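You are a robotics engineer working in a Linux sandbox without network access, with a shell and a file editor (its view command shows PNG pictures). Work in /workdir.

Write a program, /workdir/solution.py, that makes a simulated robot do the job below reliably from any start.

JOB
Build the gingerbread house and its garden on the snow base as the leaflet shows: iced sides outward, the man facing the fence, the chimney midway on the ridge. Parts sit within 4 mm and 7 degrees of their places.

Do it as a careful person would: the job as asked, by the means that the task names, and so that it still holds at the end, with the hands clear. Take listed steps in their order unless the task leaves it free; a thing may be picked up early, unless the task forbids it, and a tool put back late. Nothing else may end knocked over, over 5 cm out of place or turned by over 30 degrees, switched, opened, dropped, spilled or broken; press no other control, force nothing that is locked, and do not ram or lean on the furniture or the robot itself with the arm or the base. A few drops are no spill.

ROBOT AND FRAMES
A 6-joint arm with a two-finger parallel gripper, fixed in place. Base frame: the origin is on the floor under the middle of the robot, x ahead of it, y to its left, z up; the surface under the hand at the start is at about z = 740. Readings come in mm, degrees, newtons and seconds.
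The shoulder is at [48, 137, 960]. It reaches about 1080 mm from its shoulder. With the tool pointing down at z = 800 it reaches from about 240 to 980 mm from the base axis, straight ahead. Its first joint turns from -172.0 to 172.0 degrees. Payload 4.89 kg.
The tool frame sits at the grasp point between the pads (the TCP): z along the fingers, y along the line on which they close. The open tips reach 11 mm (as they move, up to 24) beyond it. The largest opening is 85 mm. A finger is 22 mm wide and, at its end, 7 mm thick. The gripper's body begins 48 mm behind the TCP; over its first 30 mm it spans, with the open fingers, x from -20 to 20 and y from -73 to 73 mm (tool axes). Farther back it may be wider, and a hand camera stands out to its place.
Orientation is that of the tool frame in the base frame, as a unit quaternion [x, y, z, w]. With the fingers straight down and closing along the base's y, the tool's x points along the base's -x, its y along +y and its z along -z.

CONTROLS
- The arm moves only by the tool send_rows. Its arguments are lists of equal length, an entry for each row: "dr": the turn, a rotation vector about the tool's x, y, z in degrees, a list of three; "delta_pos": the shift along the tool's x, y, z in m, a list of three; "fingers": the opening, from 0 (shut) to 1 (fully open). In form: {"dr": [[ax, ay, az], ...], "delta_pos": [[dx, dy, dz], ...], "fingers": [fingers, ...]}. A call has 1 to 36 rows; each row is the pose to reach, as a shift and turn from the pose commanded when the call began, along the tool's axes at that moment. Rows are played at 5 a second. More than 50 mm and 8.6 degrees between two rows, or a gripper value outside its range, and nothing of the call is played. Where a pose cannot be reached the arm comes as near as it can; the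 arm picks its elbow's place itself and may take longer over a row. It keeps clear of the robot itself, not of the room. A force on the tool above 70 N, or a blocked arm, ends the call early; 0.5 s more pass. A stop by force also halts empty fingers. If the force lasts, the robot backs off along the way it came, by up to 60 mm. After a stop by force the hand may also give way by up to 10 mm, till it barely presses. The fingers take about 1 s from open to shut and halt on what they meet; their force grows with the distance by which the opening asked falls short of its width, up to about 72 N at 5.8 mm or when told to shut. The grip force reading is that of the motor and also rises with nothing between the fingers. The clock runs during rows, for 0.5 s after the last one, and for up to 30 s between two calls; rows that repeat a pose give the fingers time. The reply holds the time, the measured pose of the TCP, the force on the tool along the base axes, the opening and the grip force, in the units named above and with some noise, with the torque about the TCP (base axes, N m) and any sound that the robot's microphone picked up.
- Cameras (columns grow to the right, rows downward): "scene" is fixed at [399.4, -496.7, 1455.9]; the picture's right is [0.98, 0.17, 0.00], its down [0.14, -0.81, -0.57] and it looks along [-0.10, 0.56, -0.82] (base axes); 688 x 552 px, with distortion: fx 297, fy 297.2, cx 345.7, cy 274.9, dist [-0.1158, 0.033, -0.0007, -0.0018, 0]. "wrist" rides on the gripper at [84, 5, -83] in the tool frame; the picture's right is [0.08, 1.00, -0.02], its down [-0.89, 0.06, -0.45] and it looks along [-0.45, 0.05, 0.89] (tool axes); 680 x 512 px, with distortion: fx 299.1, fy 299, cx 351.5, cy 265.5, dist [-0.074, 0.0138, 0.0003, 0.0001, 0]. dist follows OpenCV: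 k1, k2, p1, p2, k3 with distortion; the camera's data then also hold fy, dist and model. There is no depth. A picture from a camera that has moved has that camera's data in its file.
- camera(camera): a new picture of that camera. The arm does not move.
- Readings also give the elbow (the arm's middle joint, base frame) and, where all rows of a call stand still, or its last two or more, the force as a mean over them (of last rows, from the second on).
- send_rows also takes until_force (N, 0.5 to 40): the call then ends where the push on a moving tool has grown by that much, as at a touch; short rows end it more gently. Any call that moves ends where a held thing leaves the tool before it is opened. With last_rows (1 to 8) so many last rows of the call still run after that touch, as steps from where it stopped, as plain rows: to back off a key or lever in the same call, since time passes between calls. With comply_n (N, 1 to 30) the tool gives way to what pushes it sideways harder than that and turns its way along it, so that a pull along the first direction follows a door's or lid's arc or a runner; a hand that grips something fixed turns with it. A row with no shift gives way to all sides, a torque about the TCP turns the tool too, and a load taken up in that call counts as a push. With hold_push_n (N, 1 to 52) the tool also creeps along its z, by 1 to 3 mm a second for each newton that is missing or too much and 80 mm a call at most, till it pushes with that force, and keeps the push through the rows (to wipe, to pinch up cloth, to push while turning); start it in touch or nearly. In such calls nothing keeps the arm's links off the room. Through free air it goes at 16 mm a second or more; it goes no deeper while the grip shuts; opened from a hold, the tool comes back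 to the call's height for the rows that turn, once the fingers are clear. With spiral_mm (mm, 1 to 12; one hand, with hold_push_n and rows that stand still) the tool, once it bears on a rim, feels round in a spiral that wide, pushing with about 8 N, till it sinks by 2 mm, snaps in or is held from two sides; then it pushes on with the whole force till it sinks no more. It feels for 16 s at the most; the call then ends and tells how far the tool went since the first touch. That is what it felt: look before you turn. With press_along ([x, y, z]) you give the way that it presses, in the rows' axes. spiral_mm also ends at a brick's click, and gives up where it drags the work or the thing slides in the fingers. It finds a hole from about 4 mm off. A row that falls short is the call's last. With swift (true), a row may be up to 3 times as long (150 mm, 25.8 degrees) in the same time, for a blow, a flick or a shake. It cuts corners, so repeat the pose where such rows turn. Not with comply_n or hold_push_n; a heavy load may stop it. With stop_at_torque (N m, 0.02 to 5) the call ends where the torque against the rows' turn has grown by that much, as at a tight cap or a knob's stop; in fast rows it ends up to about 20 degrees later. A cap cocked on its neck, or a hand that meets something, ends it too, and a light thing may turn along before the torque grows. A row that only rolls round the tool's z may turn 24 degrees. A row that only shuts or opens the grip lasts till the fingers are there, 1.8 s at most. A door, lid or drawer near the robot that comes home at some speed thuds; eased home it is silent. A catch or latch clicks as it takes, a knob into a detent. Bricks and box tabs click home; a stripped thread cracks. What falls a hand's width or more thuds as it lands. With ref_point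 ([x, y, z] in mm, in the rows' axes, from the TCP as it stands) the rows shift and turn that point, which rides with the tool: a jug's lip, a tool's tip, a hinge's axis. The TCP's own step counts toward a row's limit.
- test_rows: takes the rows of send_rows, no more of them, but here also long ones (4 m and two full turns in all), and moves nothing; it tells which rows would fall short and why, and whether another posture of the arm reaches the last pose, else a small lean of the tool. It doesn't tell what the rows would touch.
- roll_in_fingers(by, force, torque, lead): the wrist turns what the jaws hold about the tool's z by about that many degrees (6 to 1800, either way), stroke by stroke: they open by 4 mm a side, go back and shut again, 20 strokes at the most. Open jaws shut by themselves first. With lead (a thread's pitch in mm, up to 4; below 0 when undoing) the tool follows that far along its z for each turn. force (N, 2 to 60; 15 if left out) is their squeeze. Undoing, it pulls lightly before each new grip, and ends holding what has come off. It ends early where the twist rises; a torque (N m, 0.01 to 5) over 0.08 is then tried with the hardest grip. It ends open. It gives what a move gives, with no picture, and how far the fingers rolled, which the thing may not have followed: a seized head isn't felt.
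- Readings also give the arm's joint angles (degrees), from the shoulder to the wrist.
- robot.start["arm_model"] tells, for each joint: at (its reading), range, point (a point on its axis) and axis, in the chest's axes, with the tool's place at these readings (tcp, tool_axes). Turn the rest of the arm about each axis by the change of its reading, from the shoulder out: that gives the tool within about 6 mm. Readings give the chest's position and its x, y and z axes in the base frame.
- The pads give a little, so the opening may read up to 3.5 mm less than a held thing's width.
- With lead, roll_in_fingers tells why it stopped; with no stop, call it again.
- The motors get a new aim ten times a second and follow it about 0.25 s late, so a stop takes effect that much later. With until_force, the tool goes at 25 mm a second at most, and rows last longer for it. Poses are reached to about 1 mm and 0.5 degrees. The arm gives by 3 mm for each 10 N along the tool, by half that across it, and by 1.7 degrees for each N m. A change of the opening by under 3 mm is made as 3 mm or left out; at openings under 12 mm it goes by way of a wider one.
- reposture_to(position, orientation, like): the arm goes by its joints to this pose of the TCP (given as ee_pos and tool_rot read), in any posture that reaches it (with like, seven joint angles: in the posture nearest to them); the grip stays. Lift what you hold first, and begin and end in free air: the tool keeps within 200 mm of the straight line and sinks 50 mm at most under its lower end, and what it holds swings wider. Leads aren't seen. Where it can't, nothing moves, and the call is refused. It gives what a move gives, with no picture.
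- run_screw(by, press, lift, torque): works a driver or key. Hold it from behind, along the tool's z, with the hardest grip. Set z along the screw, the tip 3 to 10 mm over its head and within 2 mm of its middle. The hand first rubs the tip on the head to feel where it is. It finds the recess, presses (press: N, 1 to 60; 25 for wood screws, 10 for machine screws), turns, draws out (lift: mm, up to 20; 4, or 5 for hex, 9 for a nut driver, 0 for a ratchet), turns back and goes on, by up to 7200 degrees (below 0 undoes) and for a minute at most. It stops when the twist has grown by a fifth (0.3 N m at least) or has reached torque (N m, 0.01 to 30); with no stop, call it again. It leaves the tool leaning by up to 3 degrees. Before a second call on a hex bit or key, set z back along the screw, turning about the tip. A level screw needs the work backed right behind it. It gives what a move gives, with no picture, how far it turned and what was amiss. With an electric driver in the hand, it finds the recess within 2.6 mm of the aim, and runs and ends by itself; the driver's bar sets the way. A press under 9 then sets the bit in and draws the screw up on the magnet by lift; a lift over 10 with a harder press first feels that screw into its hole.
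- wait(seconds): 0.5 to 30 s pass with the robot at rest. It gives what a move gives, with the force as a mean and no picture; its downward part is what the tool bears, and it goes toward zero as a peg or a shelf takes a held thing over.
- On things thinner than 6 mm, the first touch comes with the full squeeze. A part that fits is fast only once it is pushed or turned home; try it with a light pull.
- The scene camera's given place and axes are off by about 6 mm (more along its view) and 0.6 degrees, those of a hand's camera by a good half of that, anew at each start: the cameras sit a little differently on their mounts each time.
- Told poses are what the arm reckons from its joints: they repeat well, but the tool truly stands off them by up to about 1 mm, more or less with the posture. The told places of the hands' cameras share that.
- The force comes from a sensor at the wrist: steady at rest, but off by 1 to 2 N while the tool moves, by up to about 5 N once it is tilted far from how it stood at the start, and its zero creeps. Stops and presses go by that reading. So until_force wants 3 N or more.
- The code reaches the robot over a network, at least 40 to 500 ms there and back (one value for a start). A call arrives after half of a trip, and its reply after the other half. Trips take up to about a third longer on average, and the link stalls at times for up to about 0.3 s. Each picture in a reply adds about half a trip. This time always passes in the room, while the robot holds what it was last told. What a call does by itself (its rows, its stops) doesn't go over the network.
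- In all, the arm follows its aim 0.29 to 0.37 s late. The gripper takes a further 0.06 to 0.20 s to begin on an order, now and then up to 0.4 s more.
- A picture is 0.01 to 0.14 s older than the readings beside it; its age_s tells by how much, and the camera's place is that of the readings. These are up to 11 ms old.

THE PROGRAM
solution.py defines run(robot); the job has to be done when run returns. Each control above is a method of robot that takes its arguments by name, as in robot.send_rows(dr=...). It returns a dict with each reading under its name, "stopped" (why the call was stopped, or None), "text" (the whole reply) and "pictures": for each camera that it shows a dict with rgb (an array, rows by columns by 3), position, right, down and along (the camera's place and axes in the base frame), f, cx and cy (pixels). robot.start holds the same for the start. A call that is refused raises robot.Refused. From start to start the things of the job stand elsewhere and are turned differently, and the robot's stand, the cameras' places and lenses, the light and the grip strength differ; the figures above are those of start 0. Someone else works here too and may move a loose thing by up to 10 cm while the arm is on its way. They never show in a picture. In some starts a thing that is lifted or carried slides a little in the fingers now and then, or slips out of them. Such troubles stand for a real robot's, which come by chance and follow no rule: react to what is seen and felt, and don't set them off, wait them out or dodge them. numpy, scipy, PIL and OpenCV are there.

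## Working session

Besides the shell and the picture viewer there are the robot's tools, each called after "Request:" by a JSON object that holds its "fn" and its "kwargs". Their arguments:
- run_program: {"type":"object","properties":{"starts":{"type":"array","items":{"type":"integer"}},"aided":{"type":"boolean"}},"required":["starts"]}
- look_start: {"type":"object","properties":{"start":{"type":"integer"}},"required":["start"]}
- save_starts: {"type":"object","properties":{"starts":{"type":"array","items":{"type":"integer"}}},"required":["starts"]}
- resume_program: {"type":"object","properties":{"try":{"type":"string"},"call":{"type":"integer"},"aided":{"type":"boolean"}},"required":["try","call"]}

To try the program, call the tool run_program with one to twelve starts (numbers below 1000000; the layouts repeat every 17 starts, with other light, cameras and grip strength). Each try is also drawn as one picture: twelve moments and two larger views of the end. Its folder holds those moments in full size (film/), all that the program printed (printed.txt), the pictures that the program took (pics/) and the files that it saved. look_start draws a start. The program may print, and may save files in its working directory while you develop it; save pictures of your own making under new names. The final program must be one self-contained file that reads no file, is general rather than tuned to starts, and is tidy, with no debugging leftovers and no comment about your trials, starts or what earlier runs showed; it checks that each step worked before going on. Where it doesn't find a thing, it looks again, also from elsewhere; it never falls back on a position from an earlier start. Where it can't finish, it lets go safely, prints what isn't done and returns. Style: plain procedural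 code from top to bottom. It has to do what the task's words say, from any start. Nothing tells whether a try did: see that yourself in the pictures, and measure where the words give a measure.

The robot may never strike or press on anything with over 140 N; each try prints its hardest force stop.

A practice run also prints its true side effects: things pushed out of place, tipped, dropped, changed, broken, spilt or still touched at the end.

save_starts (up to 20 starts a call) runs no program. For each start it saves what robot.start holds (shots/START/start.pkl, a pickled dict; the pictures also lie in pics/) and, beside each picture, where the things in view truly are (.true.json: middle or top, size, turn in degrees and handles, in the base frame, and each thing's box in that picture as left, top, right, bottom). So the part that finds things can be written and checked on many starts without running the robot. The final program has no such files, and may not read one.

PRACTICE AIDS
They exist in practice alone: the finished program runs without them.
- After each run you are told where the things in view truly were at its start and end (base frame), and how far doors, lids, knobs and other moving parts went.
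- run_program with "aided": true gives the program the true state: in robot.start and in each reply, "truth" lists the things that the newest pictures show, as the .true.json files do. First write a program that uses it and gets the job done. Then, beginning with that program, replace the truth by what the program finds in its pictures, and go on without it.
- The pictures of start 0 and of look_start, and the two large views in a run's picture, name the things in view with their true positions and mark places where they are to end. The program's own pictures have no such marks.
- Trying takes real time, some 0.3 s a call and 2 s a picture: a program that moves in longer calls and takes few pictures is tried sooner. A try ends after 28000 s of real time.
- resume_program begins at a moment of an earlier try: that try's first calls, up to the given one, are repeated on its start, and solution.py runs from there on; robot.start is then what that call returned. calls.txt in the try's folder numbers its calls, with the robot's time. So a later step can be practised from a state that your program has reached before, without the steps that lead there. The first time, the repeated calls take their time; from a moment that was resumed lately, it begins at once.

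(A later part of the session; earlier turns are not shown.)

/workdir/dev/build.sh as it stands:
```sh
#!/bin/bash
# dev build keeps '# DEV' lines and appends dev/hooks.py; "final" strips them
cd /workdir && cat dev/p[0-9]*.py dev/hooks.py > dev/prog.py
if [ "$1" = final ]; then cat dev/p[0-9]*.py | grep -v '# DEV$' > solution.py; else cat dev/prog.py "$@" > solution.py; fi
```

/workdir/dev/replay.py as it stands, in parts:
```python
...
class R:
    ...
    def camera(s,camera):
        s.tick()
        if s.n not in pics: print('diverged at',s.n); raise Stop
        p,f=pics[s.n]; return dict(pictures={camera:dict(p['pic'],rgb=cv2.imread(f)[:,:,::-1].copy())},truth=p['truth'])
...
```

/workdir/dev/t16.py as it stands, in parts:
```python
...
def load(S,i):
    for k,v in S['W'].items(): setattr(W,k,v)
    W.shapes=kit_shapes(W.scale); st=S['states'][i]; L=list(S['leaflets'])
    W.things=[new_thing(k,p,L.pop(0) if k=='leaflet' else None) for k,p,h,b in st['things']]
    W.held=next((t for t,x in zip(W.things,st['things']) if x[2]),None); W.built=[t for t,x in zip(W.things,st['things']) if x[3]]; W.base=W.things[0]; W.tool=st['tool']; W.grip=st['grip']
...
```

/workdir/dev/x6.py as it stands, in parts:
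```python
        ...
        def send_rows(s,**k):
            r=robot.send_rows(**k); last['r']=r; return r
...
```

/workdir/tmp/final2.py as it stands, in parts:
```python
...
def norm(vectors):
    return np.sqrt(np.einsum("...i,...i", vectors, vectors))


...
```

```bash
cd /workdir && f(){ awk -v a=$2 -v b=$3 '{c=substr($1,2)+0} c>=a&&c<=b&&/closing/{printf "%s/%s ",$6,$7} c>=a&&c<=b&&/ground|before|check|blocked/{print "\n"$0}' runs/051_start$1/log.txt; echo; echo; }; f 299 907 979; f 299 1012 1084; f 296 474 546; f 296 591 663; f 296 1450 1522; f 300 1148 1220; f 300 1253 1310; f 299 114 185; f 301 671 743; f 299 530 603
```

```text
c907 p197 t1835 check man 0.49 [-1.2 -5.3 0.3 -5.8 0.4 0.8]

c912 p199 t1845 check man 0.38 [0.8 -0.3 0.4 -1.3 -0.2 -0.5] (0.38)

c912 p199 t1845 before T[0.2 1.8 -0.1]/-7

c916 p199 t1854 ground -3.08 -3.08 0.86 [-2.2 0.3 0.8]
46.40/0.20 46.40/0.00 46.40/0.00 46.40/0.10 46.40/0.00 45.60/0.10 45.60/0.30 45.60/0.10 45.60/0.10 45.60/0.00 44.40/0.00 44.40/0.00 44.40/0.00 44.40/0.10 44.40/0.10 44.40/0.00 43.60/0.10 43.60/0.00 43.60/0.00 43.60/0.10 43.60/0.10 42.40/0.00 42.40/0.10 42.40/0.00 42.40/0.10 42.40/0.00 42.40/0.10 41.60/0.10 41.60/0.10 41.60/0.20 
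c977 p199 t1947 blocked [-2.4 0.0 -0.0] 41.60 [-1.2 -0.2 0.2 0.0 0.1 -0.1]



c1012 p215 t2029 check man 0.49 [-1.1 -5.6 0.2 -6.0 0.1 0.3]

c1017 p217 t2040 check man 0.37 [0.6 0.4 0.4 -1.3 -0.1 -0.4] (0.37)

c1017 p217 t2040 before T[0.5 1.4 -0.1]/-7

c1021 p217 t2048 ground -2.81 -2.81 0.86 [-2.1 0.0 0.7]
46.40/0.10 46.40/0.00 46.40/0.10 46.40/0.10 46.40/0.10 45.60/0.20 45.60/0.00 45.60/0.00 45.60/0.10 45.60/0.10 44.40/0.00 44.40/0.10 44.40/0.20 44.40/0.00 44.40/0.10 43.60/0.20 43.60/0.10 43.60/0.10 43.60/0.10 43.60/0.10 42.40/0.10 42.40/0.10 42.40/0.10 42.40/0.00 42.80/0.10 42.80/0.00 41.60/0.00 41.60/0.10 41.60/0.00 41.60/0.10 
c1082 p217 t2140 blocked [-2.2 -0.1 0.4] 41.60 [-0.7 -0.2 0.6 0.0 0.1 -0.1]



c479 p127 t1112 check upper tree 0.43 [-1.3 1.2 -0.8 1.5 1.4 -0.1] (0.43)

c479 p127 t1112 before T[-0.8 1.0 0.4]/0

c483 p127 t1122 ground -3.18 -3.18 0.99 [-0.7 1.4 1.7]
46.00/0.10 45.20/0.00 45.20/0.70 45.20/0.10 45.20/0.10 45.20/0.00 44.10/0.00 44.10/0.10 44.10/0.00 44.10/0.10 44.10/0.00 43.30/0.00 43.30/0.10 43.30/0.10 43.30/0.10 43.30/0.20 42.60/0.00 42.60/0.00 42.60/0.20 42.60/0.10 42.60/0.00 41.40/0.10 41.40/0.00 41.40/0.10 41.40/0.00 41.40/0.50 40.30/0.10 40.30/0.10 40.30/0.10 40.70/0.50 
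c544 p127 t1219 blocked [-0.9 1.3 1.0] 40.70 [1.6 0.7 0.8 -0.0 -0.0 0.0]



c596 p151 t1328 check upper tree 0.42 [-1.6 1.0 -0.1 1.6 1.7 -0.1] (0.42)

c596 p151 t1328 before T[-0.6 1.0 0.3]/0

c600 p151 t1338 ground -3.58 -3.58 0.99 [-1.1 1.3 2.0]
45.20/0.60 45.60/0.90 45.60/0.00 45.60/0.50 45.60/0.00 44.50/0.30 44.50/0.00 44.50/0.00 44.50/0.10 44.50/0.00 43.30/0.10 43.30/0.00 43.70/0.50 43.30/0.20 43.70/0.00 43.30/0.20 42.60/0.10 42.60/0.10 42.60/0.00 42.20/0.00 42.20/0.00 42.20/0.10 42.20/0.10 40.70/0.00 41.00/0.20 40.70/0.10 40.70/0.10 40.70/0.10 41.00/0.10 39.90/0.10 
c661 p151 t1435 blocked [-2.1 1.3 1.0] 39.90 [0.7 0.2 0.9 0.1 -0.1 -0.1]



c1455 p362 t3129 check fence 0.48 [-0.7 1.1 0.7 0.7 -0.1 -0.2] (0.48)

c1455 p362 t3129 before T[0.0 0.5 -1.6]/0

c1459 p362 t3138 ground -3.02 -3.02 1.83 [-0.7 0.8 -0.1]
64.20/0.30 64.20/0.10 64.20/0.10 63.80/0.10 64.20/0.00 64.20/0.10 63.50/1.50 63.50/1.50 63.50/0.20 62.30/0.00 62.30/0.10 62.30/0.10 62.30/0.00 62.30/0.40 62.30/0.00 62.30/0.10 61.20/0.00 61.20/0.20 61.20/0.00 61.20/0.10 61.20/0.00 61.20/0.10 60.40/0.00 60.40/0.00 60.40/0.00 60.40/0.10 60.40/0.20 59.70/0.10 59.70/0.40 59.70/0.00 
c1520 p362 t3234 blocked [-1.2 1.3 -0.7] 59.70 [-0.3 -0.5 0.0 -0.0 -0.0 0.2]



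c1148 p256 t2536 check man 0.64 [0.9 -6.5 0.5 -6.6 0.0 1.2]

c1153 p258 t2547 check man 0.52 [-0.7 6.1 0.2 6.3 0.1 -1.5] (0.52)

c1153 p258 t2547 before T[0.9 0.1 -0.3]/0

c1157 p258 t2556 ground -2.95 -2.95 0.99 [0.1 0.4 2.3]
50.40/0.20 50.40/0.70 50.40/0.10 50.40/0.00 50.80/0.10 50.00/1.00 50.00/0.00 50.00/0.10 48.90/0.00 49.10/0.10 49.10/0.10 49.10/0.10 49.10/0.10 48.00/0.30 48.00/0.20 48.00/0.10 48.00/0.10 48.40/0.10 47.20/0.20 47.20/0.00 47.20/0.10 47.20/0.00 47.20/0.10 46.30/0.30 46.30/0.00 46.30/0.10 46.30/0.10 46.30/0.00 45.60/0.10 45.60/0.10 
c1218 p258 t2652 blocked [-0.0 -0.1 1.1] 45.60 [-0.9 0.3 0.7 -0.3 0.0 0.1]



c1253 p274 t2732 check man 0.63 [0.9 -6.7 0.4 -6.8 -0.3 1.3]

c1258 p276 t2743 check man 0.52 [-0.6 6.3 0.5 6.1 -0.1 -1.6] (0.52)

c1258 p276 t2743 before T[0.1 0.1 -1.0]/0

c1262 p276 t2752 ground -2.95 -2.95 0.99 [0.1 0.2 1.7]
51.20/0.10 50.40/0.70 50.40/0.50 50.40/0.40 50.40/0.00 50.00/1.00 50.40/0.70 50.00/1.60 50.00/1.30 49.60/1.80 49.10/0.10 49.10/0.10 49.10/0.10 48.40/0.70 48.90/1.00 48.90/0.10 48.40/1.10 48.90/1.00 48.40/1.70 48.00/2.90 
c1307 p277 t2826 check base 0.57 [0.6 0.5 -0.2 -0.0 0.0 -0.2]



c114 p52 t269 check window gable 0.66 [0.3 1.0 -0.4 -0.3 -0.0 -0.4]

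c119 p54 t279 check window gable 0.60 [0.1 0.8 -0.3 0.6 -0.1 0.0] (0.60)

c119 p54 t279 before T[-0.8 0.7 1.0]/0

c123 p54 t288 ground -2.91 -2.91 1.21 [0.2 -0.2 0.0]
42.40/0.10 42.40/0.00 42.40/0.00 42.40/0.00 41.60/0.90 41.60/0.60 41.60/0.50 41.60/0.00 41.20/1.60 41.20/1.10 41.20/0.80 40.80/1.70 42.80/1.10 40.00/0.10 40.00/0.00 40.00/0.00 40.00/0.10 39.20/0.10 39.20/0.00 39.20/0.10 39.20/0.00 39.20/0.10 38.40/1.00 38.40/1.10 38.80/0.90 38.00/2.10 38.00/1.20 37.60/2.50 
c184 p55 t380 check base 0.77 [0.2 0.3 -0.0 -0.0 0.0 0.0]



c676 p192 t1496 check lower tree 0.49 [-0.4 -2.5 0.2 -1.2 0.4 0.8] (0.49)

c676 p192 t1496 before T[-0.3 -0.8 2.2]/0

c680 p192 t1504 ground -2.19 -2.19 0.45 [1.5 0.0 0.2]
32.40/0.20 32.40/0.20 31.30/0.10 31.30/0.10 31.30/0.10 31.30/0.40 30.40/0.10 30.40/0.10 30.40/0.50 30.40/0.10 30.40/0.10 30.40/0.10 29.20/0.00 29.20/0.00 29.20/0.00 29.20/0.00 29.20/0.10 29.20/0.00 29.20/0.10 28.10/0.20 28.10/0.10 28.10/0.00 28.30/0.10 27.10/0.10 27.10/0.10 27.10/0.10 27.10/0.20 27.10/0.10 27.10/0.10 26.50/0.00 
c741 p192 t1590 blocked [1.1 -0.2 -0.3] 26.50 [-0.5 -0.4 0.4 0.2 -0.0 0.0]



c536 p122 t1124 check upper tree 0.38 [-0.1 0.9 -0.1 2.8 -0.2 -0.2] (0.38)

c536 p122 t1124 before T[-0.1 1.2 0.3]/0

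c540 p122 t1133 ground -3.77 -3.77 1.21 [-0.5 -0.2 1.5]
43.60/0.60 43.60/0.60 43.60/0.60 42.80/1.20 43.20/0.60 43.20/1.20 42.40/0.70 42.40/0.90 42.40/0.10 41.60/0.70 42.00/1.10 42.00/0.20 41.20/1.10 41.20/0.60 41.20/0.70 41.20/0.00 40.80/0.70 40.80/0.50 40.80/0.10 40.00/1.30 40.00/0.30 40.00/0.40 39.20/0.50 39.60/0.80 39.60/0.20 39.20/0.00 38.40/0.10 38.80/0.80 38.80/0.20 38.80/0.10 
c601 p122 t1224 blocked [-0.8 0.2 0.8] 38.80 [0.9 -0.1 0.6 -0.1 0.2 0.1]
```

```bash
cd /workdir && cat dev/xbuild.py dev/hooks.py; ls dev/x2*.py; cat dev/x24.py; sed -n '/^def glide/,/^def /p;/^def set_fingers/,/^def /p' dev/p*.py | head -40
```

```text
# xbuild.py TRY CALL extra.py : solution.py = prog + restore() of the state logged at/before CALL + extra
from data import *
import base64,zlib,subprocess
S=load_try(sys.argv[1]); call=int(sys.argv[2])
st=[s for s in S['states'] if int(s['text'].split()[0][1:])<=call][-1]; print(st['text'][:100])
blob=base64.b64encode(zlib.compress(pickle.dumps((S['W'],st,S['leaflets'])))).decode()
open('/workdir/tmp/restore.py','w').write(f'''
def restore(robot):
    import base64,zlib
    w,st,L=_pk.loads(zlib.decompress(base64.b64decode("{blob}")))
    for k,v in w.items(): setattr(W,k,v)
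    W.shapes=kit_shapes(W.scale); W.robot=robot; W.track=[]; W.clouds=[]; W.missed=None; W.lost=[]
    W.things=[new_thing(k,p,L.pop(0) if k=='leaflet' else None) for k,p,h,b in st['things']]
    W.held=next((t for t,x in zip(W.things,st['things']) if x[2]),None); W.built=dict(enumerate(t for t,x in zip(W.things,st['things']) if x[3] and t.kind!='base')); W.base=W.things[0]; W.grip=st['grip']
    take_reading(robot.start); track_aim(W.tool); W.opening=min(85,W.width)
''')
subprocess.run(['/workdir/dev/build.sh','tmp/restore.py','dev/'+sys.argv[3]])


# ---- dev hooks
import pickle as _pk, time as _time, traceback as _tb
np.set_printoptions(precision=1, suppress=True, linewidth=200)
_LOG = []; _PICS = []; _STATES = []; _CALLS = []
def _fmt(a):
    if isinstance(a, (float, np.floating)): return '%.2f' % a
    if isinstance(a, (list, tuple)): return '(' + ' '.join(map(_fmt, a)) + ')'
    if isinstance(a, np.ndarray): return '[' + ' '.join('%.1f' % x for x in a.ravel()) + ']'
    return str(a)
def six(p): return np.r_[p[:3, 3], rotvec(p)]
def truth_gap(thing):
    T = [t for t in (_PICS[-1]['truth'] or [] if _PICS else []) if thing.kind.split()[-1] in t['name'] and thing.kind.split()[0] in t['name']]
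    if not T: return 'T?'
    m = middle_of(thing); t = min(T, key=lambda t: norm(t['centre'] - m))
    return 'T' + _fmt((t['centre'] - m) @ thing.pose[:3, :3]) + '/%.0f' % (t['tilt'] - np.degrees(np.arccos(min(1, thing.pose[2, 2]))))
def note(*a):
    s = 'c%d p%d t%.0f ' % (getattr(W, 'calls', 0), len(_PICS), getattr(W, 't', 0)) + ' '.join(map(_fmt, a))
    if not hasattr(W, 'calls'):
        if getattr(W, 'verbose', 0): print(s)
        return
    _LOG.append(s)
    _STATES.append(dict(text=s, pics=len(_PICS), tool=W.tool, grip=getattr(W, 'grip', None), things=[(t.kind, t.pose, t is W.held, any(t is b for b in W.built.values())) for t in W.things]))
class _Spy:
    def __init__(s, r): s.r = r; s.start = r.start; s.Refused = r.Refused; W.calls = 0
    def __getattr__(s, k):
        def f(**kw):
            W.calls += 1; r = getattr(s.r, k)(**kw); W.t = r.get('t', getattr(W, 't', 0))
            if k == 'camera':
                p = dict(r['pictures'][kw['camera']]); p.pop('rgb')
                _PICS.append(dict(pic=p, cam=kw['camera'], tool=W.tool, width=W.width, truth=r.get('truth'), call=W.calls))
            else:
                _CALLS.append((W.calls, {q: v for q, v in kw.items() if q not in ('dr', 'delta_pos', 'fingers')}, {q: v for q, v in r.items() if q not in ('pictures', 'truth', 'text')}))
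                ex = {q: r[q] for q in r if q not in s.start and q not in ('mean force', 'truth') and not q.startswith(('joints allow', 'stopped in', 'stops so'))}
                hp = ex.pop('hardest press of base, trunk or arm so far', None)
                if hp != getattr(W, 'hp', None): W.hp = hp; note('TROUBLE PRESS', hp); print('PRESS', hp, W.calls)
                if ex or (r['stopped'] and 'as was asked' not in r['stopped']): note('REPLY', (r['stopped'] or '')[:70], str(ex)[:150], np.array(r['wrist_force']))
            return r
        return f
_run = run
def run(robot):
    t0 = _time.time(); c0 = _time.process_time()
    try: _run(_Spy(robot))
    except Exception: note('CRASH', _tb.format_exc()); print(_tb.format_exc()[-600:])
    finally:
        open('log.txt', 'w').write('\n'.join(_LOG) + '\n')
        keep = {k: getattr(W, k, None) for k in ('mount', 'mount_error', 'scale', 'table', 'white', 'clutter', 'heights', 'spots')}
        _pk.dump(dict(pics=_PICS, states=_STATES, calls=_CALLS, W=keep, leaflets=[t.shape for t in W.things if t.kind == 'leaflet']), open('state.pkl', 'wb'))
        print('real %.0f cpu %.0f troubles %d' % (_time.time() - t0, _time.process_time() - c0, sum('TROUBLE' in l for l in _LOG)))
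dev/x2.py
dev/x20.py
dev/x21.py
dev/x22.py
dev/x23.py
dev/x24.py
dev/x25.py
import numpy as np
from scipy.spatial.transform import Rotation
def run(robot):
    R=Rotation.from_quat(robot.start['tool_rot']).as_matrix()
    def show(tag,r): print(tag,r['ee_pos'],r['grip_width'],r['finger_force'],r['wrist_force'],(r.get('stopped') or '')[:25])
    def rows(ds, opening, **k):
        return robot.send_rows(dr=[[0,0,0]]*len(ds), delta_pos=[(np.array(d)/1000).tolist() for d in ds], fingers=[opening/85.0]*len(ds), **k)
    show('start',robot.start); print(R.round(2).tolist())
    robot.camera(camera='wrist')
    width=59.9
    out=[]
    for count in range(30):
        short=min(-0.6+count*0.18,4.6)
        o=max(12,width+3,width-short+3.5)+count*0.618%1*1.5
        a=rows([(0,0,-1)]*2,o)
        b=rows([(0,0,1)]*4,width-short)
        out.append('%.1f:%.1f/%.1f/%.0f'%(width-short,b['grip_width'],b['finger_force'],b['wrist_force'][2]))
        if count in (6,16,29): robot.camera(camera='wrist')
    print(' '.join(out))
    show('up',rows([R.T@(0,0,h) for h in (5,10,20,30)],width-short))
    robot.camera(camera='wrist')
def glide(target, step=15.0, **options):
    return follow(line(W.aim, target, step), **options)


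def set_fingers(opening):
def set_fingers(opening):
    opening = float(np.clip(opening, 0, OPEN))
    if abs(opening - W.opening) > 0.5:
        W.opening = opening
        follow([W.aim] * 3)


# ---------------------------------------------------------------- looking

def hand_at(pose):
def glide(target, step=15.0, **options):
    return follow(line(W.aim, target, step), **options)


def set_fingers(opening):
def set_fingers(opening):
    opening = float(np.clip(opening, 0, OPEN))
    if abs(opening - W.opening) > 0.5:
        W.opening = opening
        follow([W.aim] * 3)


# ---------------------------------------------------------------- looking

def hand_at(pose):
```

```bash
cd /workdir && cat > dev/x26.py <<'E'
import numpy as np
from scipy.spatial.transform import Rotation
def run(robot):
    R=Rotation.from_quat(robot.start['tool_rot']).as_matrix()
    along=np.cross(R[:,1],(0,0,1)); along*=np.sign(along@R[:,2])
    def rows(d, opening, n=4, **k):
        return robot.send_rows(dr=[[0,0,0]]*n, delta_pos=[(R.T@np.array(d,float)/1000).tolist()]*n, fingers=[opening/85.0]*n, **k)
    def show(tag,r):
        T=[t for t in r.get('truth') or [] if np.linalg.norm(np.subtract(t['centre'],r['ee_pos']))<45]
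        print(tag,r['ee_pos'],r['grip_width'],r['finger_force'],r['wrist_force'],[(t['name'],np.round(t['centre'],1).tolist(),t.get('turn'),t.get('tilt')) for t in T])
    width=round(robot.start['grip_width']-8,1)
    print(along.round(2),width)
    def pic(tag,r):
        c=robot.camera(camera='wrist'); r=dict(r); r['truth']=c.get('truth'); show(tag,r)
    pic('start',robot.start)
    pic('near',rows((0,0,0),width+3.5))
    pic('s1',rows((0,0,0),width-1))
    rows((0,0,0),width+3.5)
    for k in range(3):
        r=rows((0,0,-1),width+3.5); show('down',robot.wait(seconds=0.5))
    rows((0,0,2),width+3.5)
    pic('s1 low',rows((0,0,0),width-1))
    rows((0,0,0),width+3.5)
    pic('s2 low',rows((0,0,0),width-2))
    pic('up',rows((0,0,20),width-2))
E
cp dev/x26.py solution.py
```

```text
(no output)
```

Request:
{"fn": "resume_program", "kwargs": {"try": "051_start296", "call": 484, "aided": true}}

```text
start 296: the program ran to its end; ended at 1152 s after 20 calls; force stops 0; side effects: house crown1 is still touched; picture: runs/052_start296/film.png
truly, at the start (base frame, mm): snow base middle [618.0, 459.0, 748.0], turned -99.0 degrees; window gable middle [677.0, 766.0, 802.0], turned 110.0 degrees; door gable middle [713.0, 778.0, 802.0], turned 110.0 degrees; side wall middle [641.0, 753.0, 778.0], turned 110.0 degrees; roof panel middle [288.0, 652.0, 750.0], turned -83.0 degrees; lower tree half middle [750.0, 219.0, 779.0], turned 106.0 degrees; upper tree half middle [774.0, 133.0, 778.0], turned -74.0 degrees; biscuit fence middle [677.0, 198.0, 765.0], turned 106.0 degrees; cake pop middle [368.0, 522.0, 747.0], turned 33.0 degrees; side wall middle [606.0, 740.0, 778.0], turned 110.0 degrees; roof panel middle [521.0, 140.0, 750.0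], turned 180.0 degrees; lower tree half middle [713.0, 209.0, 779.0], turned 106.0 degrees; upper tree half middle [738.0, 122.0, 778.0], turned -74.0 degrees; biscuit fence middle [641.0, 188.0, 765.0], turned 106.0 degrees; cake pop middle [408.0, 368.0, 747.0], turned 13.0 degrees; gingerbread man middle [701.0, 112.0, 780.0], turned 106.0 degrees
truly, at the end (base frame, mm): snow base middle [618.0, 460.0, 748.0], turned -99.0 degrees; window gable middle [719.0, 444.0, 804.0], turned 81.0 degrees; door gable middle [611.0, 460.0, 804.0], turned -99.0 degrees; side wall middle [657.0, 401.0, 780.0], turned -9.0 degrees; roof panel middle [288.0, 652.0, 750.0], turned -83.0 degrees; lower tree half middle [681.0, 558.0, 781.0], turned 81.0 degrees; upper tree half middle [682.0, 559.0, 798.0], turned -9.0 degrees; biscuit fence middle [677.0, 198.0, 765.0], turned 106.0 degrees; cake pop middle [368.0, 522.0, 747.0], turned 33.0 degrees; side wall middle [673.0, 503.0, 780.0], turned 171.0 degrees; roof panel middle [521.0, 140.0, 750.0], turned 180.0 degrees; lower tree half middle [648.0, 346.0, 781.0], turned 81.0 degrees; upper tree half middle [420.0, 628.0, 761.0], turned -119.0 degrees; biscuit fence middle [641.0, 188.0, 765.0], turned 106.0 degrees; cake pop middle [408.0, 368.0, 747.0], turned 13.0 degrees; gingerbread man middle [701.0, 112.0, 780.0], turned 106.0 degrees
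[ 0.87 -0.5   0.  ] 44.8
start [424.0, 626.4, 763.0] 52.8 0.0 [-0.9, 0.8, 0.8] [('upper tree half', [419.0, 628.0, 742.0], None, 90)]
near [424.0, 626.5, 763.0] 47.9 0.2 [-0.4, 0.9, 1.1] [('upper tree half', [419.0, 628.0, 742.0], None, 90)]
s1 [424.0, 626.5, 763.3] 44.1 7.3 [-0.7, 0.8, 1.6] [('upper tree half', [420.0, 629.0, 742.0], None, 90)]
down [424.0, 626.4, 762.4] 47.9 0.1 [-0.7, 1.0, 1.2] [('upper tree half', [420.0, 629.0, 742.0], None, 90)]
down [423.9, 626.4, 762.1] 47.9 0.6 [0.1, 0.4, 4.2] [('upper tree half', [420.0, 629.0, 742.0], None, 90)]
down [423.9, 626.5, 762.1] 47.9 0.0 [-0.6, -0.1, 6.7] [('upper tree half', [420.0, 629.0, 742.0], None, 90)]
s1 low [423.9, 626.7, 762.7] 44.1 7.3 [-0.7, 0.5, 2.3] [('upper tree half', [420.0, 629.0, 742.0], None, 90)]
s2 low [423.8, 626.8, 762.9] 43.3 10.8 [-0.5, 0.8, 2.6] [('upper tree half', [420.0, 629.0, 742.0], None, 90)]
up [424.1, 626.1, 782.5] 43.3 10.3 [-0.4, 0.8, 0.9] [('upper tree half', [420.0, 628.0, 761.0], None, 90)]
```

```bash
cd /workdir; awk '{c=substr($1,2)+0} c>=60&&c<=260&&!/closing|ease/' runs/051_start299/log.txt | cut -c1-190; python3 - <<'E'
import pickle
S=pickle.load(open('/workdir/runs/051_start299/state.pkl','rb'))
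for c,o,r in S['calls']:
    if 70<=c<=74 or 142<=c<=154: print(c,r['ee_pos'],r['grip_width'],r['finger_force'],r['wrist_force'],(r['stopped'] or '')[:60])
E
```

```text
c60 p31 t130 icing side wall -2.65
c60 p31 t130 icing side wall -1.00
c60 p31 t130 icing gable -2.67
c60 p31 t130 icing gable -1.39
c60 p31 t130 hole door gable 0.44 4.64
c60 p31 t130 hole window gable 0.21 3.39
c60 p31 t130 hole door gable 0.49 2.27
c60 p31 t130 hole window gable 0.64 -1.57
c60 p31 t130 evidence wall rack 4.95
c64 p33 t143 icing man -3.00
c64 p33 t143 evidence figure rack inf
c64 p33 t143 DROP lay window gable True
c69 p35 t156 check wall rack 0.51 [0.3 0.1 0.5 0.2 0.2 0.3]
c69 p35 t156 check window gable 0.60 [-0.2 0.4 0.1 0.1 0.1 -0.4]
c69 p35 t156 before T[0.1 -0.5 -0.8]/-0
c73 p35 t164 gripped 6.65 6.40 5.20 [0.2 -0.1 -0.9 -0.1 -0.2 -0.1]
c77 p36 t171 in hand 6.40 4.80 T[-0.3 0.4 -0.1]/0
c79 p36 t179 left [0.5 0.8 -0.5 -0.2 0.1 -0.1] [0.8 0.2 -1.6]
c102 p46 t225 SEEK window gable [796.9 246.8 763.7 -65.2 -12.3 82.7] [846.6 529.9 739.7 -0.2 -0.0 82.0]
c102 p46 t225 check base 0.65 [0.1 0.2 -0.5 0.1 0.0 -0.0]
c102 p46 t225 check wall rack 0.58 [-0.4 -0.1 -0.1 0.0 -0.0 -0.5]
c102 p46 t225 check figure rack 0.48 [0.2 0.6 -1.0 0.1 0.2 0.0]
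c102 p46 t225 fits (0.57 0.13 0.12 0.67 -0.06 0.08 -0.07)
c110 p50 t261 closer 0.63 [786.3 252.2 738.8 -81.7 -45.1 45.0]
c110 p50 t261 FOUND window gable 0.63 [786.0 252.5 739.7 -81.6 -45.0 45.0] T[-0.6 0.7 0.2]/0
c114 p52 t269 check window gable 0.66 [0.3 1.0 -0.4 -0.3 -0.0 -0.4]
c114 p52 t269 icing window gable 2.00
c114 p52 t269 == window gable 12.50 [-33.0 -2.1 44.0] [20.4 -22.5 45.7] [-57.8 19.7 12.0] 41.78
c119 p54 t279 check window gable 0.60 [0.1 0.8 -0.3 0.6 -0.1 0.0] (0.60)
c119 p54 t279 before T[-0.8 0.7 1.0]/0
c123 p54 t288 ground -2.91 -2.91 1.21 [0.2 -0.2 0.0]
c150 p54 t328 REPLY stopped in row 4: the held thing left the tool; the commanded pose is  {} [0.0 -0.2 -1.2]
c180 p54 t373 gripped 41.78 37.60 2.50 [0.3 0.2 -0.1 0.2 -0.2 0.1]
c184 p55 t380 in hand 37.60 2.20 T[-0.4 0.1 -0.8]/-0
c184 p55 t380 regrip 0.76 [-1.2 0.2 0.8 0.3 0.5 0.2] T[-0.6 0.0 0.7]/-1
c184 p55 t380 check base 0.77 [0.2 0.3 -0.0 -0.0 0.0 0.0]
c187 p55 t390 left [-0.4 -0.5 -2.4 0.1 0.0 0.1] [-4.0 0.0 2.7]
c187 p55 t390 SLID -2.09
c189 p56 t391 in hand 37.60 2.20 T[-0.1 0.1 0.8]/-0
c189 p56 t391 regrip 0.76 [-0.2 0.4 0.1 0.0 0.1 0.1] T[-0.5 0.2 1.1]/-0
c189 p56 t391 way (4.04 3.78 3.08 4.04 3.72 3.07) 1
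c193 p56 t398 dipped [-0.2 0.5 0.9]
c194 p56 t400 at end [0.0 0.5 0.2]
c195 p56 t402 levelled [-0.2 0.4 0.3]
c197 p56 t405 left [0.3 -0.3 -1.7 -0.3 -0.1 -0.3] [-3.7 0.9 2.9]
c205 p59 t425 check base 0.69 [-0.4 -0.0 0.1 -0.0 0.0 0.1]
c205 p59 t425 placed window gable 0.38 1.32 1.85 T[-1.1 -0.1 -0.9]/-0 (0.38 0.32 0.32)
c205 p59 t425 == side wall 2.80 [0.0 0.0 35.2] [0.2 -0.2 -51.9] [0.1 -0.1 -139.0] 6.65
c210 p61 t437 check wall rack 0.47 [-0.3 0.1 -0.3 0.1 -0.2 -0.1]
c210 p61 t437 check side wall 0.41 [-0.0 -0.1 -0.2 -0.0 -0.0 -0.0]
c210 p61 t437 before T[-0.7 -0.3 1.4]/-0
c214 p61 t444 gripped 6.65 6.40 4.20 [-0.6 -0.2 -1.0 0.1 0.2 -0.2]
c218 p62 t452 in hand 6.40 3.80 T[-0.9 -0.1 1.0]/-0
c218 p62 t452 check base 0.56 [0.3 -1.0 -0.1 -0.0 0.0 0.1]
c221 p62 t461 left [0.1 -0.2 -1.2 -0.1 0.1 -0.2] [-0.2 -0.4 0.6]
c221 p62 t461 SLID -0.87
c222 p62 t462 way (-2.81 -0.94 3.03 4.05 3.78 3.05) 1
c226 p62 t469 dipped [-0.3 0.6 0.8]
c227 p62 t471 at end [-2.2 0.2 1.0]
c228 p62 t473 levelled [0.2 0.2 0.4]
c230 p62 t476 left [0.2 -0.0 -1.7 0.1 -0.1 -0.1] [-1.4 -0.1 3.8]
c239 p65 t501 check base 0.64 [-0.5 0.2 0.4 0.0 -0.0 -0.1]
c239 p65 t501 placed side wall 0.65 1.06 2.05 T[-0.7 0.1 -1.3]/-0 (0.65 0.54 0.54)
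c239 p65 t501 == side wall 7.90 [-30.0 0.0 59.2] [8.1 12.3 -57.8] [11.7 -9.6 38.9] 6.65
c244 p67 t514 check wall rack 0.46 [-0.0 -0.5 0.3 -0.1 0.1 0.2]
c244 p67 t514 check side wall 0.45 [0.0 -0.1 -0.4 -0.0 0.0 -0.3]
c244 p67 t514 before T[-0.6 0.1 1.0]/-0
c254 p67 t530 gripped 6.65 6.40 3.60 [0.0 0.1 -0.3 -0.0 -0.2 0.0]
c258 p68 t538 in hand 6.40 4.10 T[-0.3 -0.4 1.1]/-0
c258 p68 t538 check base 0.76 [-0.1 0.6 0.1 -0.0 0.0 0.0]
70 [842.4, 503.5, 873.2] 24.8 0.0 [-0.2, 1.1, 0.1] 
71 [845.5, 524.2, 837.3] 24.8 0.0 [-0.3, 0.4, 0.3] 
72 [845.5, 524.0, 837.8] 11.6 0.1 [-0.5, 0.1, 0.6] 
73 [845.5, 524.0, 837.6] 6.4 5.2 [-0.6, 1.0, 2.6] 
74 [845.4, 523.8, 854.1] 6.4 4.7 [-0.4, 0.1, -0.7] 
142 [724.2, 254.6, 762.3] 41.2 1.6 [0.2, 0.0, -0.8] 
143 [724.2, 254.6, 762.3] 46.0 0.0 [0.5, -0.2, -0.8] 
144 [724.2, 254.6, 762.4] 41.2 1.1 [0.4, 0.1, -0.7] 
145 [724.2, 254.6, 762.4] 45.2 0.0 [0.6, 0.1, -0.8] 
146 [724.2, 254.6, 762.4] 41.2 0.8 [0.4, -0.1, -1.0] 
147 [724.2, 254.6, 762.4] 46.4 0.1 [0.4, -0.2, -1.2] 
148 [724.2, 254.7, 762.5] 40.8 1.7 [0.4, -0.2, -0.8] 
149 [724.2, 254.7, 762.5] 45.6 0.0 [0.2, -0.2, -0.9] 
150 [724.6, 254.8, 762.2] 42.8 1.1 [0.0, -0.2, -1.2] stopped in row 4: the held thing left the tool; the commande
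151 [723.8, 254.6, 763.2] 45.2 0.1 [0.2, -0.3, -1.3] 
152 [724.4, 254.8, 762.2] 40.0 0.1 [0.4, -0.1, -0.8] 
153 [723.8, 254.7, 763.3] 46.0 0.1 [0.3, -0.2, -1.1] 
154 [724.9, 254.8, 762.3] 40.0 0.0 [0.3, -0.1, -1.1] 
```

```bash
cd /workdir && cat > dev/t71.py <<'E'
import sys,glob,pickle,numpy as np
for d in sorted(glob.glob('runs/051_start*')):
    S=pickle.load(open(d+'/state.pkl','rb')); C={c:r for c,o,r in S['calls']}
    L=open(d+'/log.txt').read().splitlines()
    head=None;cl=[];g=None
    for l in L:
        w=l.split()
        if len(w)<4: continue
        if w[3]=='==': head=' '.join(w[4:7]); 
        if w[3]=='before': cl=[]; g=None
        if w[3]=='ground': g=1
        if w[3]=='closing': cl.append(int(w[0][1:]))
        if w[3] in('gripped','blocked') and g and cl:
            mv=np.array([np.subtract(C[c]['ee_pos'],C[c-1]['ee_pos']) for c in cl])
            print(d[-3:],w[0],head[:18].ljust(18),w[3],len(cl),'horiz %.1f vert %.1f'%(np.linalg.norm(mv[:,:2].mean(0)),mv[:,2].mean()),'stops',sum(bool(C[c]['stopped']) for c in cl),' '.join('%.1f'%C[c]['finger_force'] for c in cl[:14]))
E
python3 dev/t71.py
```

```text
296 c149 PARK window gable  gripped 12 horiz 0.1 vert -0.9 stops 0 0.0 0.1 0.1 0.0 0.0 0.4 0.6 0.1 2.0 1.2 1.3 3.1
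296 c544 upper tree 12.14   blocked 30 horiz 1.1 vert -0.9 stops 0 0.1 0.0 0.7 0.1 0.1 0.0 0.0 0.1 0.0 0.1 0.0 0.0 0.1 0.1
296 c661 upper tree 12.14   blocked 30 horiz 0.2 vert -0.9 stops 0 0.6 0.9 0.0 0.5 0.0 0.3 0.0 0.0 0.1 0.0 0.1 0.0 0.5 0.2
296 c778 upper tree 12.14   blocked 30 horiz 0.5 vert -0.3 stops 0 0.1 0.3 0.1 0.1 0.1 0.0 0.1 0.1 0.0 0.2 0.1 0.1 0.1 0.2
296 c895 upper tree 12.14   blocked 30 horiz 0.0 vert 0.0 stops 0 0.0 0.1 1.3 0.8 0.9 0.1 1.8 1.3 0.1 0.1 0.1 0.0 0.1 0.1
296 c1168 man 12.00 [-0.0    gripped 9 horiz 0.1 vert -0.6 stops 0 0.4 0.9 1.0 0.2 0.2 2.3 1.2 0.9 3.1
296 c1520 fence 9.80 [-0.0   blocked 30 horiz 0.7 vert -0.3 stops 0 0.3 0.1 0.1 0.1 0.0 0.1 1.5 1.5 0.2 0.0 0.1 0.1 0.0 0.4
296 c1597 fence 9.81 [-0.0   gripped 10 horiz 0.0 vert -0.6 stops 0 0.3 0.3 0.3 0.1 0.4 1.5 1.9 0.9 0.0 3.5
298 c196 PARK window gable  gripped 5 horiz 0.8 vert -0.6 stops 0 0.2 0.0 2.0 0.4 2.8
298 c437 PARK window gable  gripped 5 horiz 0.8 vert -0.6 stops 0 0.1 0.0 1.8 0.6 3.0
298 c828 PARK lower tree    gripped 7 horiz 0.1 vert -0.2 stops 0 0.0 0.1 1.3 0.9 2.0 1.5 2.6
298 c1145 man 12.00 [-0.0    gripped 10 horiz 0.1 vert -0.6 stops 0 0.1 0.0 0.0 0.0 0.0 1.6 0.4 1.8 1.2 2.4
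298 c1318 fence 10.56 [0.0   gripped 10 horiz 0.4 vert -0.4 stops 0 0.0 0.2 0.1 0.0 0.0 1.0 0.3 0.1 0.0 2.4
299 c180 window gable 12.50 gripped 28 horiz 0.1 vert -0.2 stops 1 0.1 0.0 0.0 0.0 0.9 0.6 0.5 0.0 1.6 1.1 0.8 1.7 1.1 0.1
299 c601 upper tree 12.02   blocked 30 horiz 0.2 vert -0.4 stops 0 0.6 0.6 0.6 1.2 0.6 1.2 0.7 0.9 0.1 0.7 1.1 0.2 1.1 0.6
299 c675 upper tree 12.02   gripped 8 horiz 0.1 vert -0.6 stops 0 0.9 0.3 0.2 1.8 1.3 0.6 2.2 5.5
299 c977 man 11.89 [-0.0    blocked 30 horiz 0.1 vert -0.0 stops 0 0.2 0.0 0.0 0.1 0.0 0.1 0.3 0.1 0.1 0.0 0.0 0.0 0.0 0.1
299 c1082 man 11.56 [-0.0    blocked 30 horiz 1.0 vert -0.1 stops 0 0.1 0.0 0.1 0.1 0.1 0.2 0.0 0.0 0.1 0.1 0.0 0.1 0.2 0.0
299 c1187 man 11.70 [-0.0    blocked 30 horiz 0.0 vert 0.0 stops 0 0.1 0.6 0.0 0.1 0.0 0.7 0.0 0.1 0.1 0.1 0.0 0.2 0.0 0.0
299 c1300 man 11.72 [-0.0    blocked 30 horiz 1.0 vert -0.3 stops 0 0.0 0.2 0.0 0.1 0.0 0.1 0.0 0.0 0.1 0.1 0.1 0.0 0.0 0.0
299 c1442 fence 7.35 [0.0    gripped 9 horiz 0.9 vert -0.2 stops 0 0.0 0.1 0.0 0.1 0.1 1.0 0.2 1.0 3.3
300 c138 PARK window gable  gripped 7 horiz 0.5 vert -0.5 stops 0 0.2 0.5 0.1 1.8 1.1 2.3 3.6
300 c695 lower tree 16.99   gripped 6 horiz 0.1 vert 0.1 stops 0 0.7 0.4 1.8 1.0 2.1 3.0
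300 c1218 man 11.96 [-0.0    blocked 30 horiz 1.1 vert -0.9 stops 0 0.2 0.7 0.1 0.0 0.1 1.0 0.0 0.1 0.0 0.1 0.1 0.1 0.1 0.3
300 c1303 man 12.03 [-0.0    gripped 20 horiz 0.0 vert -0.0 stops 1 0.1 0.7 0.5 0.4 0.0 1.0 0.7 1.6 1.3 1.8 0.1 0.1 0.1 0.7
300 c1482 fence 9.58 [0.0    gripped 12 horiz 0.8 vert -0.7 stops 0 0.0 0.0 0.0 0.1 0.0 0.7 0.2 0.1 2.1 1.4 2.0 3.2
301 c140 PARK window gable  gripped 4 horiz 0.1 vert -0.8 stops 0 0.7 0.0 0.1 4.3
301 c741 lower tree 19.01   blocked 30 horiz 0.3 vert -0.9 stops 0 0.2 0.2 0.1 0.1 0.1 0.4 0.1 0.1 0.5 0.1 0.1 0.1 0.0 0.0
301 c792 lower tree 19.01   gripped 5 horiz 0.0 vert -0.1 stops 0 0.2 2.1 1.3 1.6 3.0
301 c1342 man 11.57 [-0.0    gripped 10 horiz 0.1 vert 0.0 stops 0 0.1 0.0 0.9 0.1 0.2 0.3 1.7 1.2 1.0 2.7
301 c1515 fence 10.35 [0.0   gripped 9 horiz 0.1 vert -0.1 stops 0 0.1 0.2 0.1 0.5 0.2 0.1 0.1 0.1 3.2
304 c132 PARK window gable  gripped 4 horiz 0.6 vert -0.6 stops 0 0.1 1.7 0.8 3.3
304 c201 PARK window gable  gripped 4 horiz 0.2 vert -0.8 stops 0 0.3 0.0 0.1 3.5
304 c271 PARK window gable  gripped 5 horiz 0.3 vert -0.6 stops 0 0.1 0.1 2.9 0.3 3.4
304 c349 PARK window gable  gripped 9 horiz 0.7 vert -0.9 stops 0 0.1 0.0 0.0 0.0 1.1 0.0 0.0 0.2 2.8
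304 c800 upper tree 14.65   gripped 1 horiz 0.8 vert 0.1 stops 0 3.8
304 c979 man 12.10 [-0.0    gripped 9 horiz 0.0 vert 0.0 stops 0 0.1 0.0 0.0 1.2 1.4 0.2 1.6 1.3 3.0
304 c1151 fence 9.31 [0.0    gripped 11 horiz 0.1 vert -0.1 stops 0 0.0 0.1 0.0 0.0 0.1 0.0 0.0 1.7 1.0 0.4 2.4
```

Request:
{"fn": "resume_program", "kwargs": {"try": "051_start299", "call": 917, "aided": true}}

```text
start 299: the program ran to its end; ended at 1881 s after 20 calls; force stops 0; side effects: house back broken; the hand isn't clear of house man; picture: runs/053_start299/film.png
truly, at the start (base frame, mm): snow base middle [522.0, 331.0, 744.0], turned -108.0 degrees; window gable middle [847.0, 530.0, 795.0], turned 82.0 degrees; door gable middle [811.0, 535.0, 795.0], turned 82.0 degrees; side wall middle [775.0, 540.0, 773.0], turned 82.0 degrees; roof panel middle [473.0, 601.0, 746.0], turned 64.0 degrees; lower tree half middle [824.0, 70.0, 774.0], turned 75.0 degrees; upper tree half middle [801.0, -12.0, 773.0], turned -105.0 degrees; biscuit fence middle [754.0, 89.0, 760.0], turned 75.0 degrees; cake pop middle [651.0, -131.0, 743.0], turned 53.0 degrees; side wall middle [740.0, 545.0, 773.0], turned 82.0 degrees; roof panel middle [594.0, 15.0, 746.0], turned -103.0 degrees; lower tree half middle [789.0, 80.0, 774.0], turned 75.0 degrees; upper tree half middle [766.0, -2.0, 773.0], turned -105.0 degrees; biscuit fence middle [720.0, 99.0, 760.0], turned 75.0 degrees; cake pop middle [426.0, 48.0, 743.0], turned 147.0 degrees; gingerbread man middle [732.0, 7.0, 774.0], turned 75.0 degrees
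truly, at the end (base frame, mm): snow base middle [522.0, 331.0, 744.0], turned -108.0 degrees; window gable middle [615.0, 299.0, 797.0], turned 72.0 degrees; door gable middle [516.0, 333.0, 797.0], turned -109.0 degrees; side wall middle [550.0, 270.0, 774.0], turned -18.0 degrees; roof panel middle [473.0, 601.0, 746.0], turned 64.0 degrees; lower tree half middle [533.0, 219.0, 775.0], turned 72.0 degrees; upper tree half middle [534.0, 219.0, 792.0], turned -18.0 degrees; biscuit fence middle [754.0, 89.0, 760.0], turned 75.0 degrees; cake pop middle [492.0, 386.0, 773.0], turned 113.0 degrees; side wall middle [581.0, 363.0, 774.0], turned 162.0 degrees; roof panel middle [594.0, 15.0, 746.0], turned -103.0 degrees; lower tree half middle [598.0, 414.0, 775.0], turned 72.0 degrees; upper tree half middle [598.0, 414.0, 792.0], turned -18.0 degrees; biscuit fence middle [720.0, 99.0, 760.0], turned 75.0 degrees; cake pop middle [504.0, 436.0, 773.0], turned 88.0 degrees; gingerbread man middle [761.0, 262.0, 739.0], turned -159.0 degrees
[-0.35  0.93 -0.  ] 46.4
start [767.8, 243.8, 759.0] 54.4 0.0 [-2.5, 0.1, -0.1] [('gingerbread man', [761.0, 261.0, 739.0], None, 90)]
near [767.8, 243.8, 759.1] 50.4 0.1 [-2.3, -0.1, 0.0] [('gingerbread man', [761.0, 261.0, 739.0], None, 90)]
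s1 [767.8, 243.7, 759.2] 46.0 1.8 [-2.5, 0.1, -0.1] [('gingerbread man', [761.0, 262.0, 739.0], None, 90)]
down [767.7, 243.8, 758.1] 49.6 0.0 [-2.4, 0.3, -0.3] [('gingerbread man', [761.0, 262.0, 739.0], None, 90)]
down [767.8, 243.6, 757.6] 49.6 0.0 [-2.2, 1.1, 1.8] [('gingerbread man', [761.0, 262.0, 739.0], None, 90)]
down [768.0, 243.7, 757.5] 49.6 0.7 [-3.1, 1.2, 5.5] [('gingerbread man', [761.0, 262.0, 739.0], None, 90)]
s1 low [767.9, 243.5, 757.9] 46.0 1.1 [-1.6, -0.1, 1.1] [('gingerbread man', [761.0, 262.0, 739.0], None, 90)]
s2 low [768.1, 243.1, 758.0] 44.8 0.6 [-2.1, -0.5, 1.2] [('gingerbread man', [761.0, 262.0, 739.0], None, 90)]
up [767.9, 243.1, 778.4] 44.4 0.1 [-1.7, 0.4, -0.4] [('gingerbread man', [761.0, 262.0, 739.0], None, 90)]
```

```bash
cd /workdir && ls runs/053_start299/pics | tail -14; python3 - <<'E'
import glob,cv2,numpy as np,os
out=[]
for d in ('052_start296','053_start299'):
    fs=sorted(glob.glob(f'runs/{d}/pics/*_wrist.png'),key=lambda f:int(os.path.basename(f).split('_')[0]))[-6:]
    ims=[cv2.resize(cv2.imread(fs[i])[240:400,250:440],None,fx=2.6,fy=2.6,interpolation=cv2.INTER_CUBIC) for i in (0,2,4)]
    out.append(np.hstack(ims))
cv2.imwrite('tmp/a.png',np.vstack(out))
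E
```

```text
1000_wrist.json
1000_wrist.png
981_wrist.json
981_wrist.png
983_wrist.json
983_wrist.png
985_wrist.json
985_wrist.png
995_wrist.json
995_wrist.png
998_wrist.json
998_wrist.png
```

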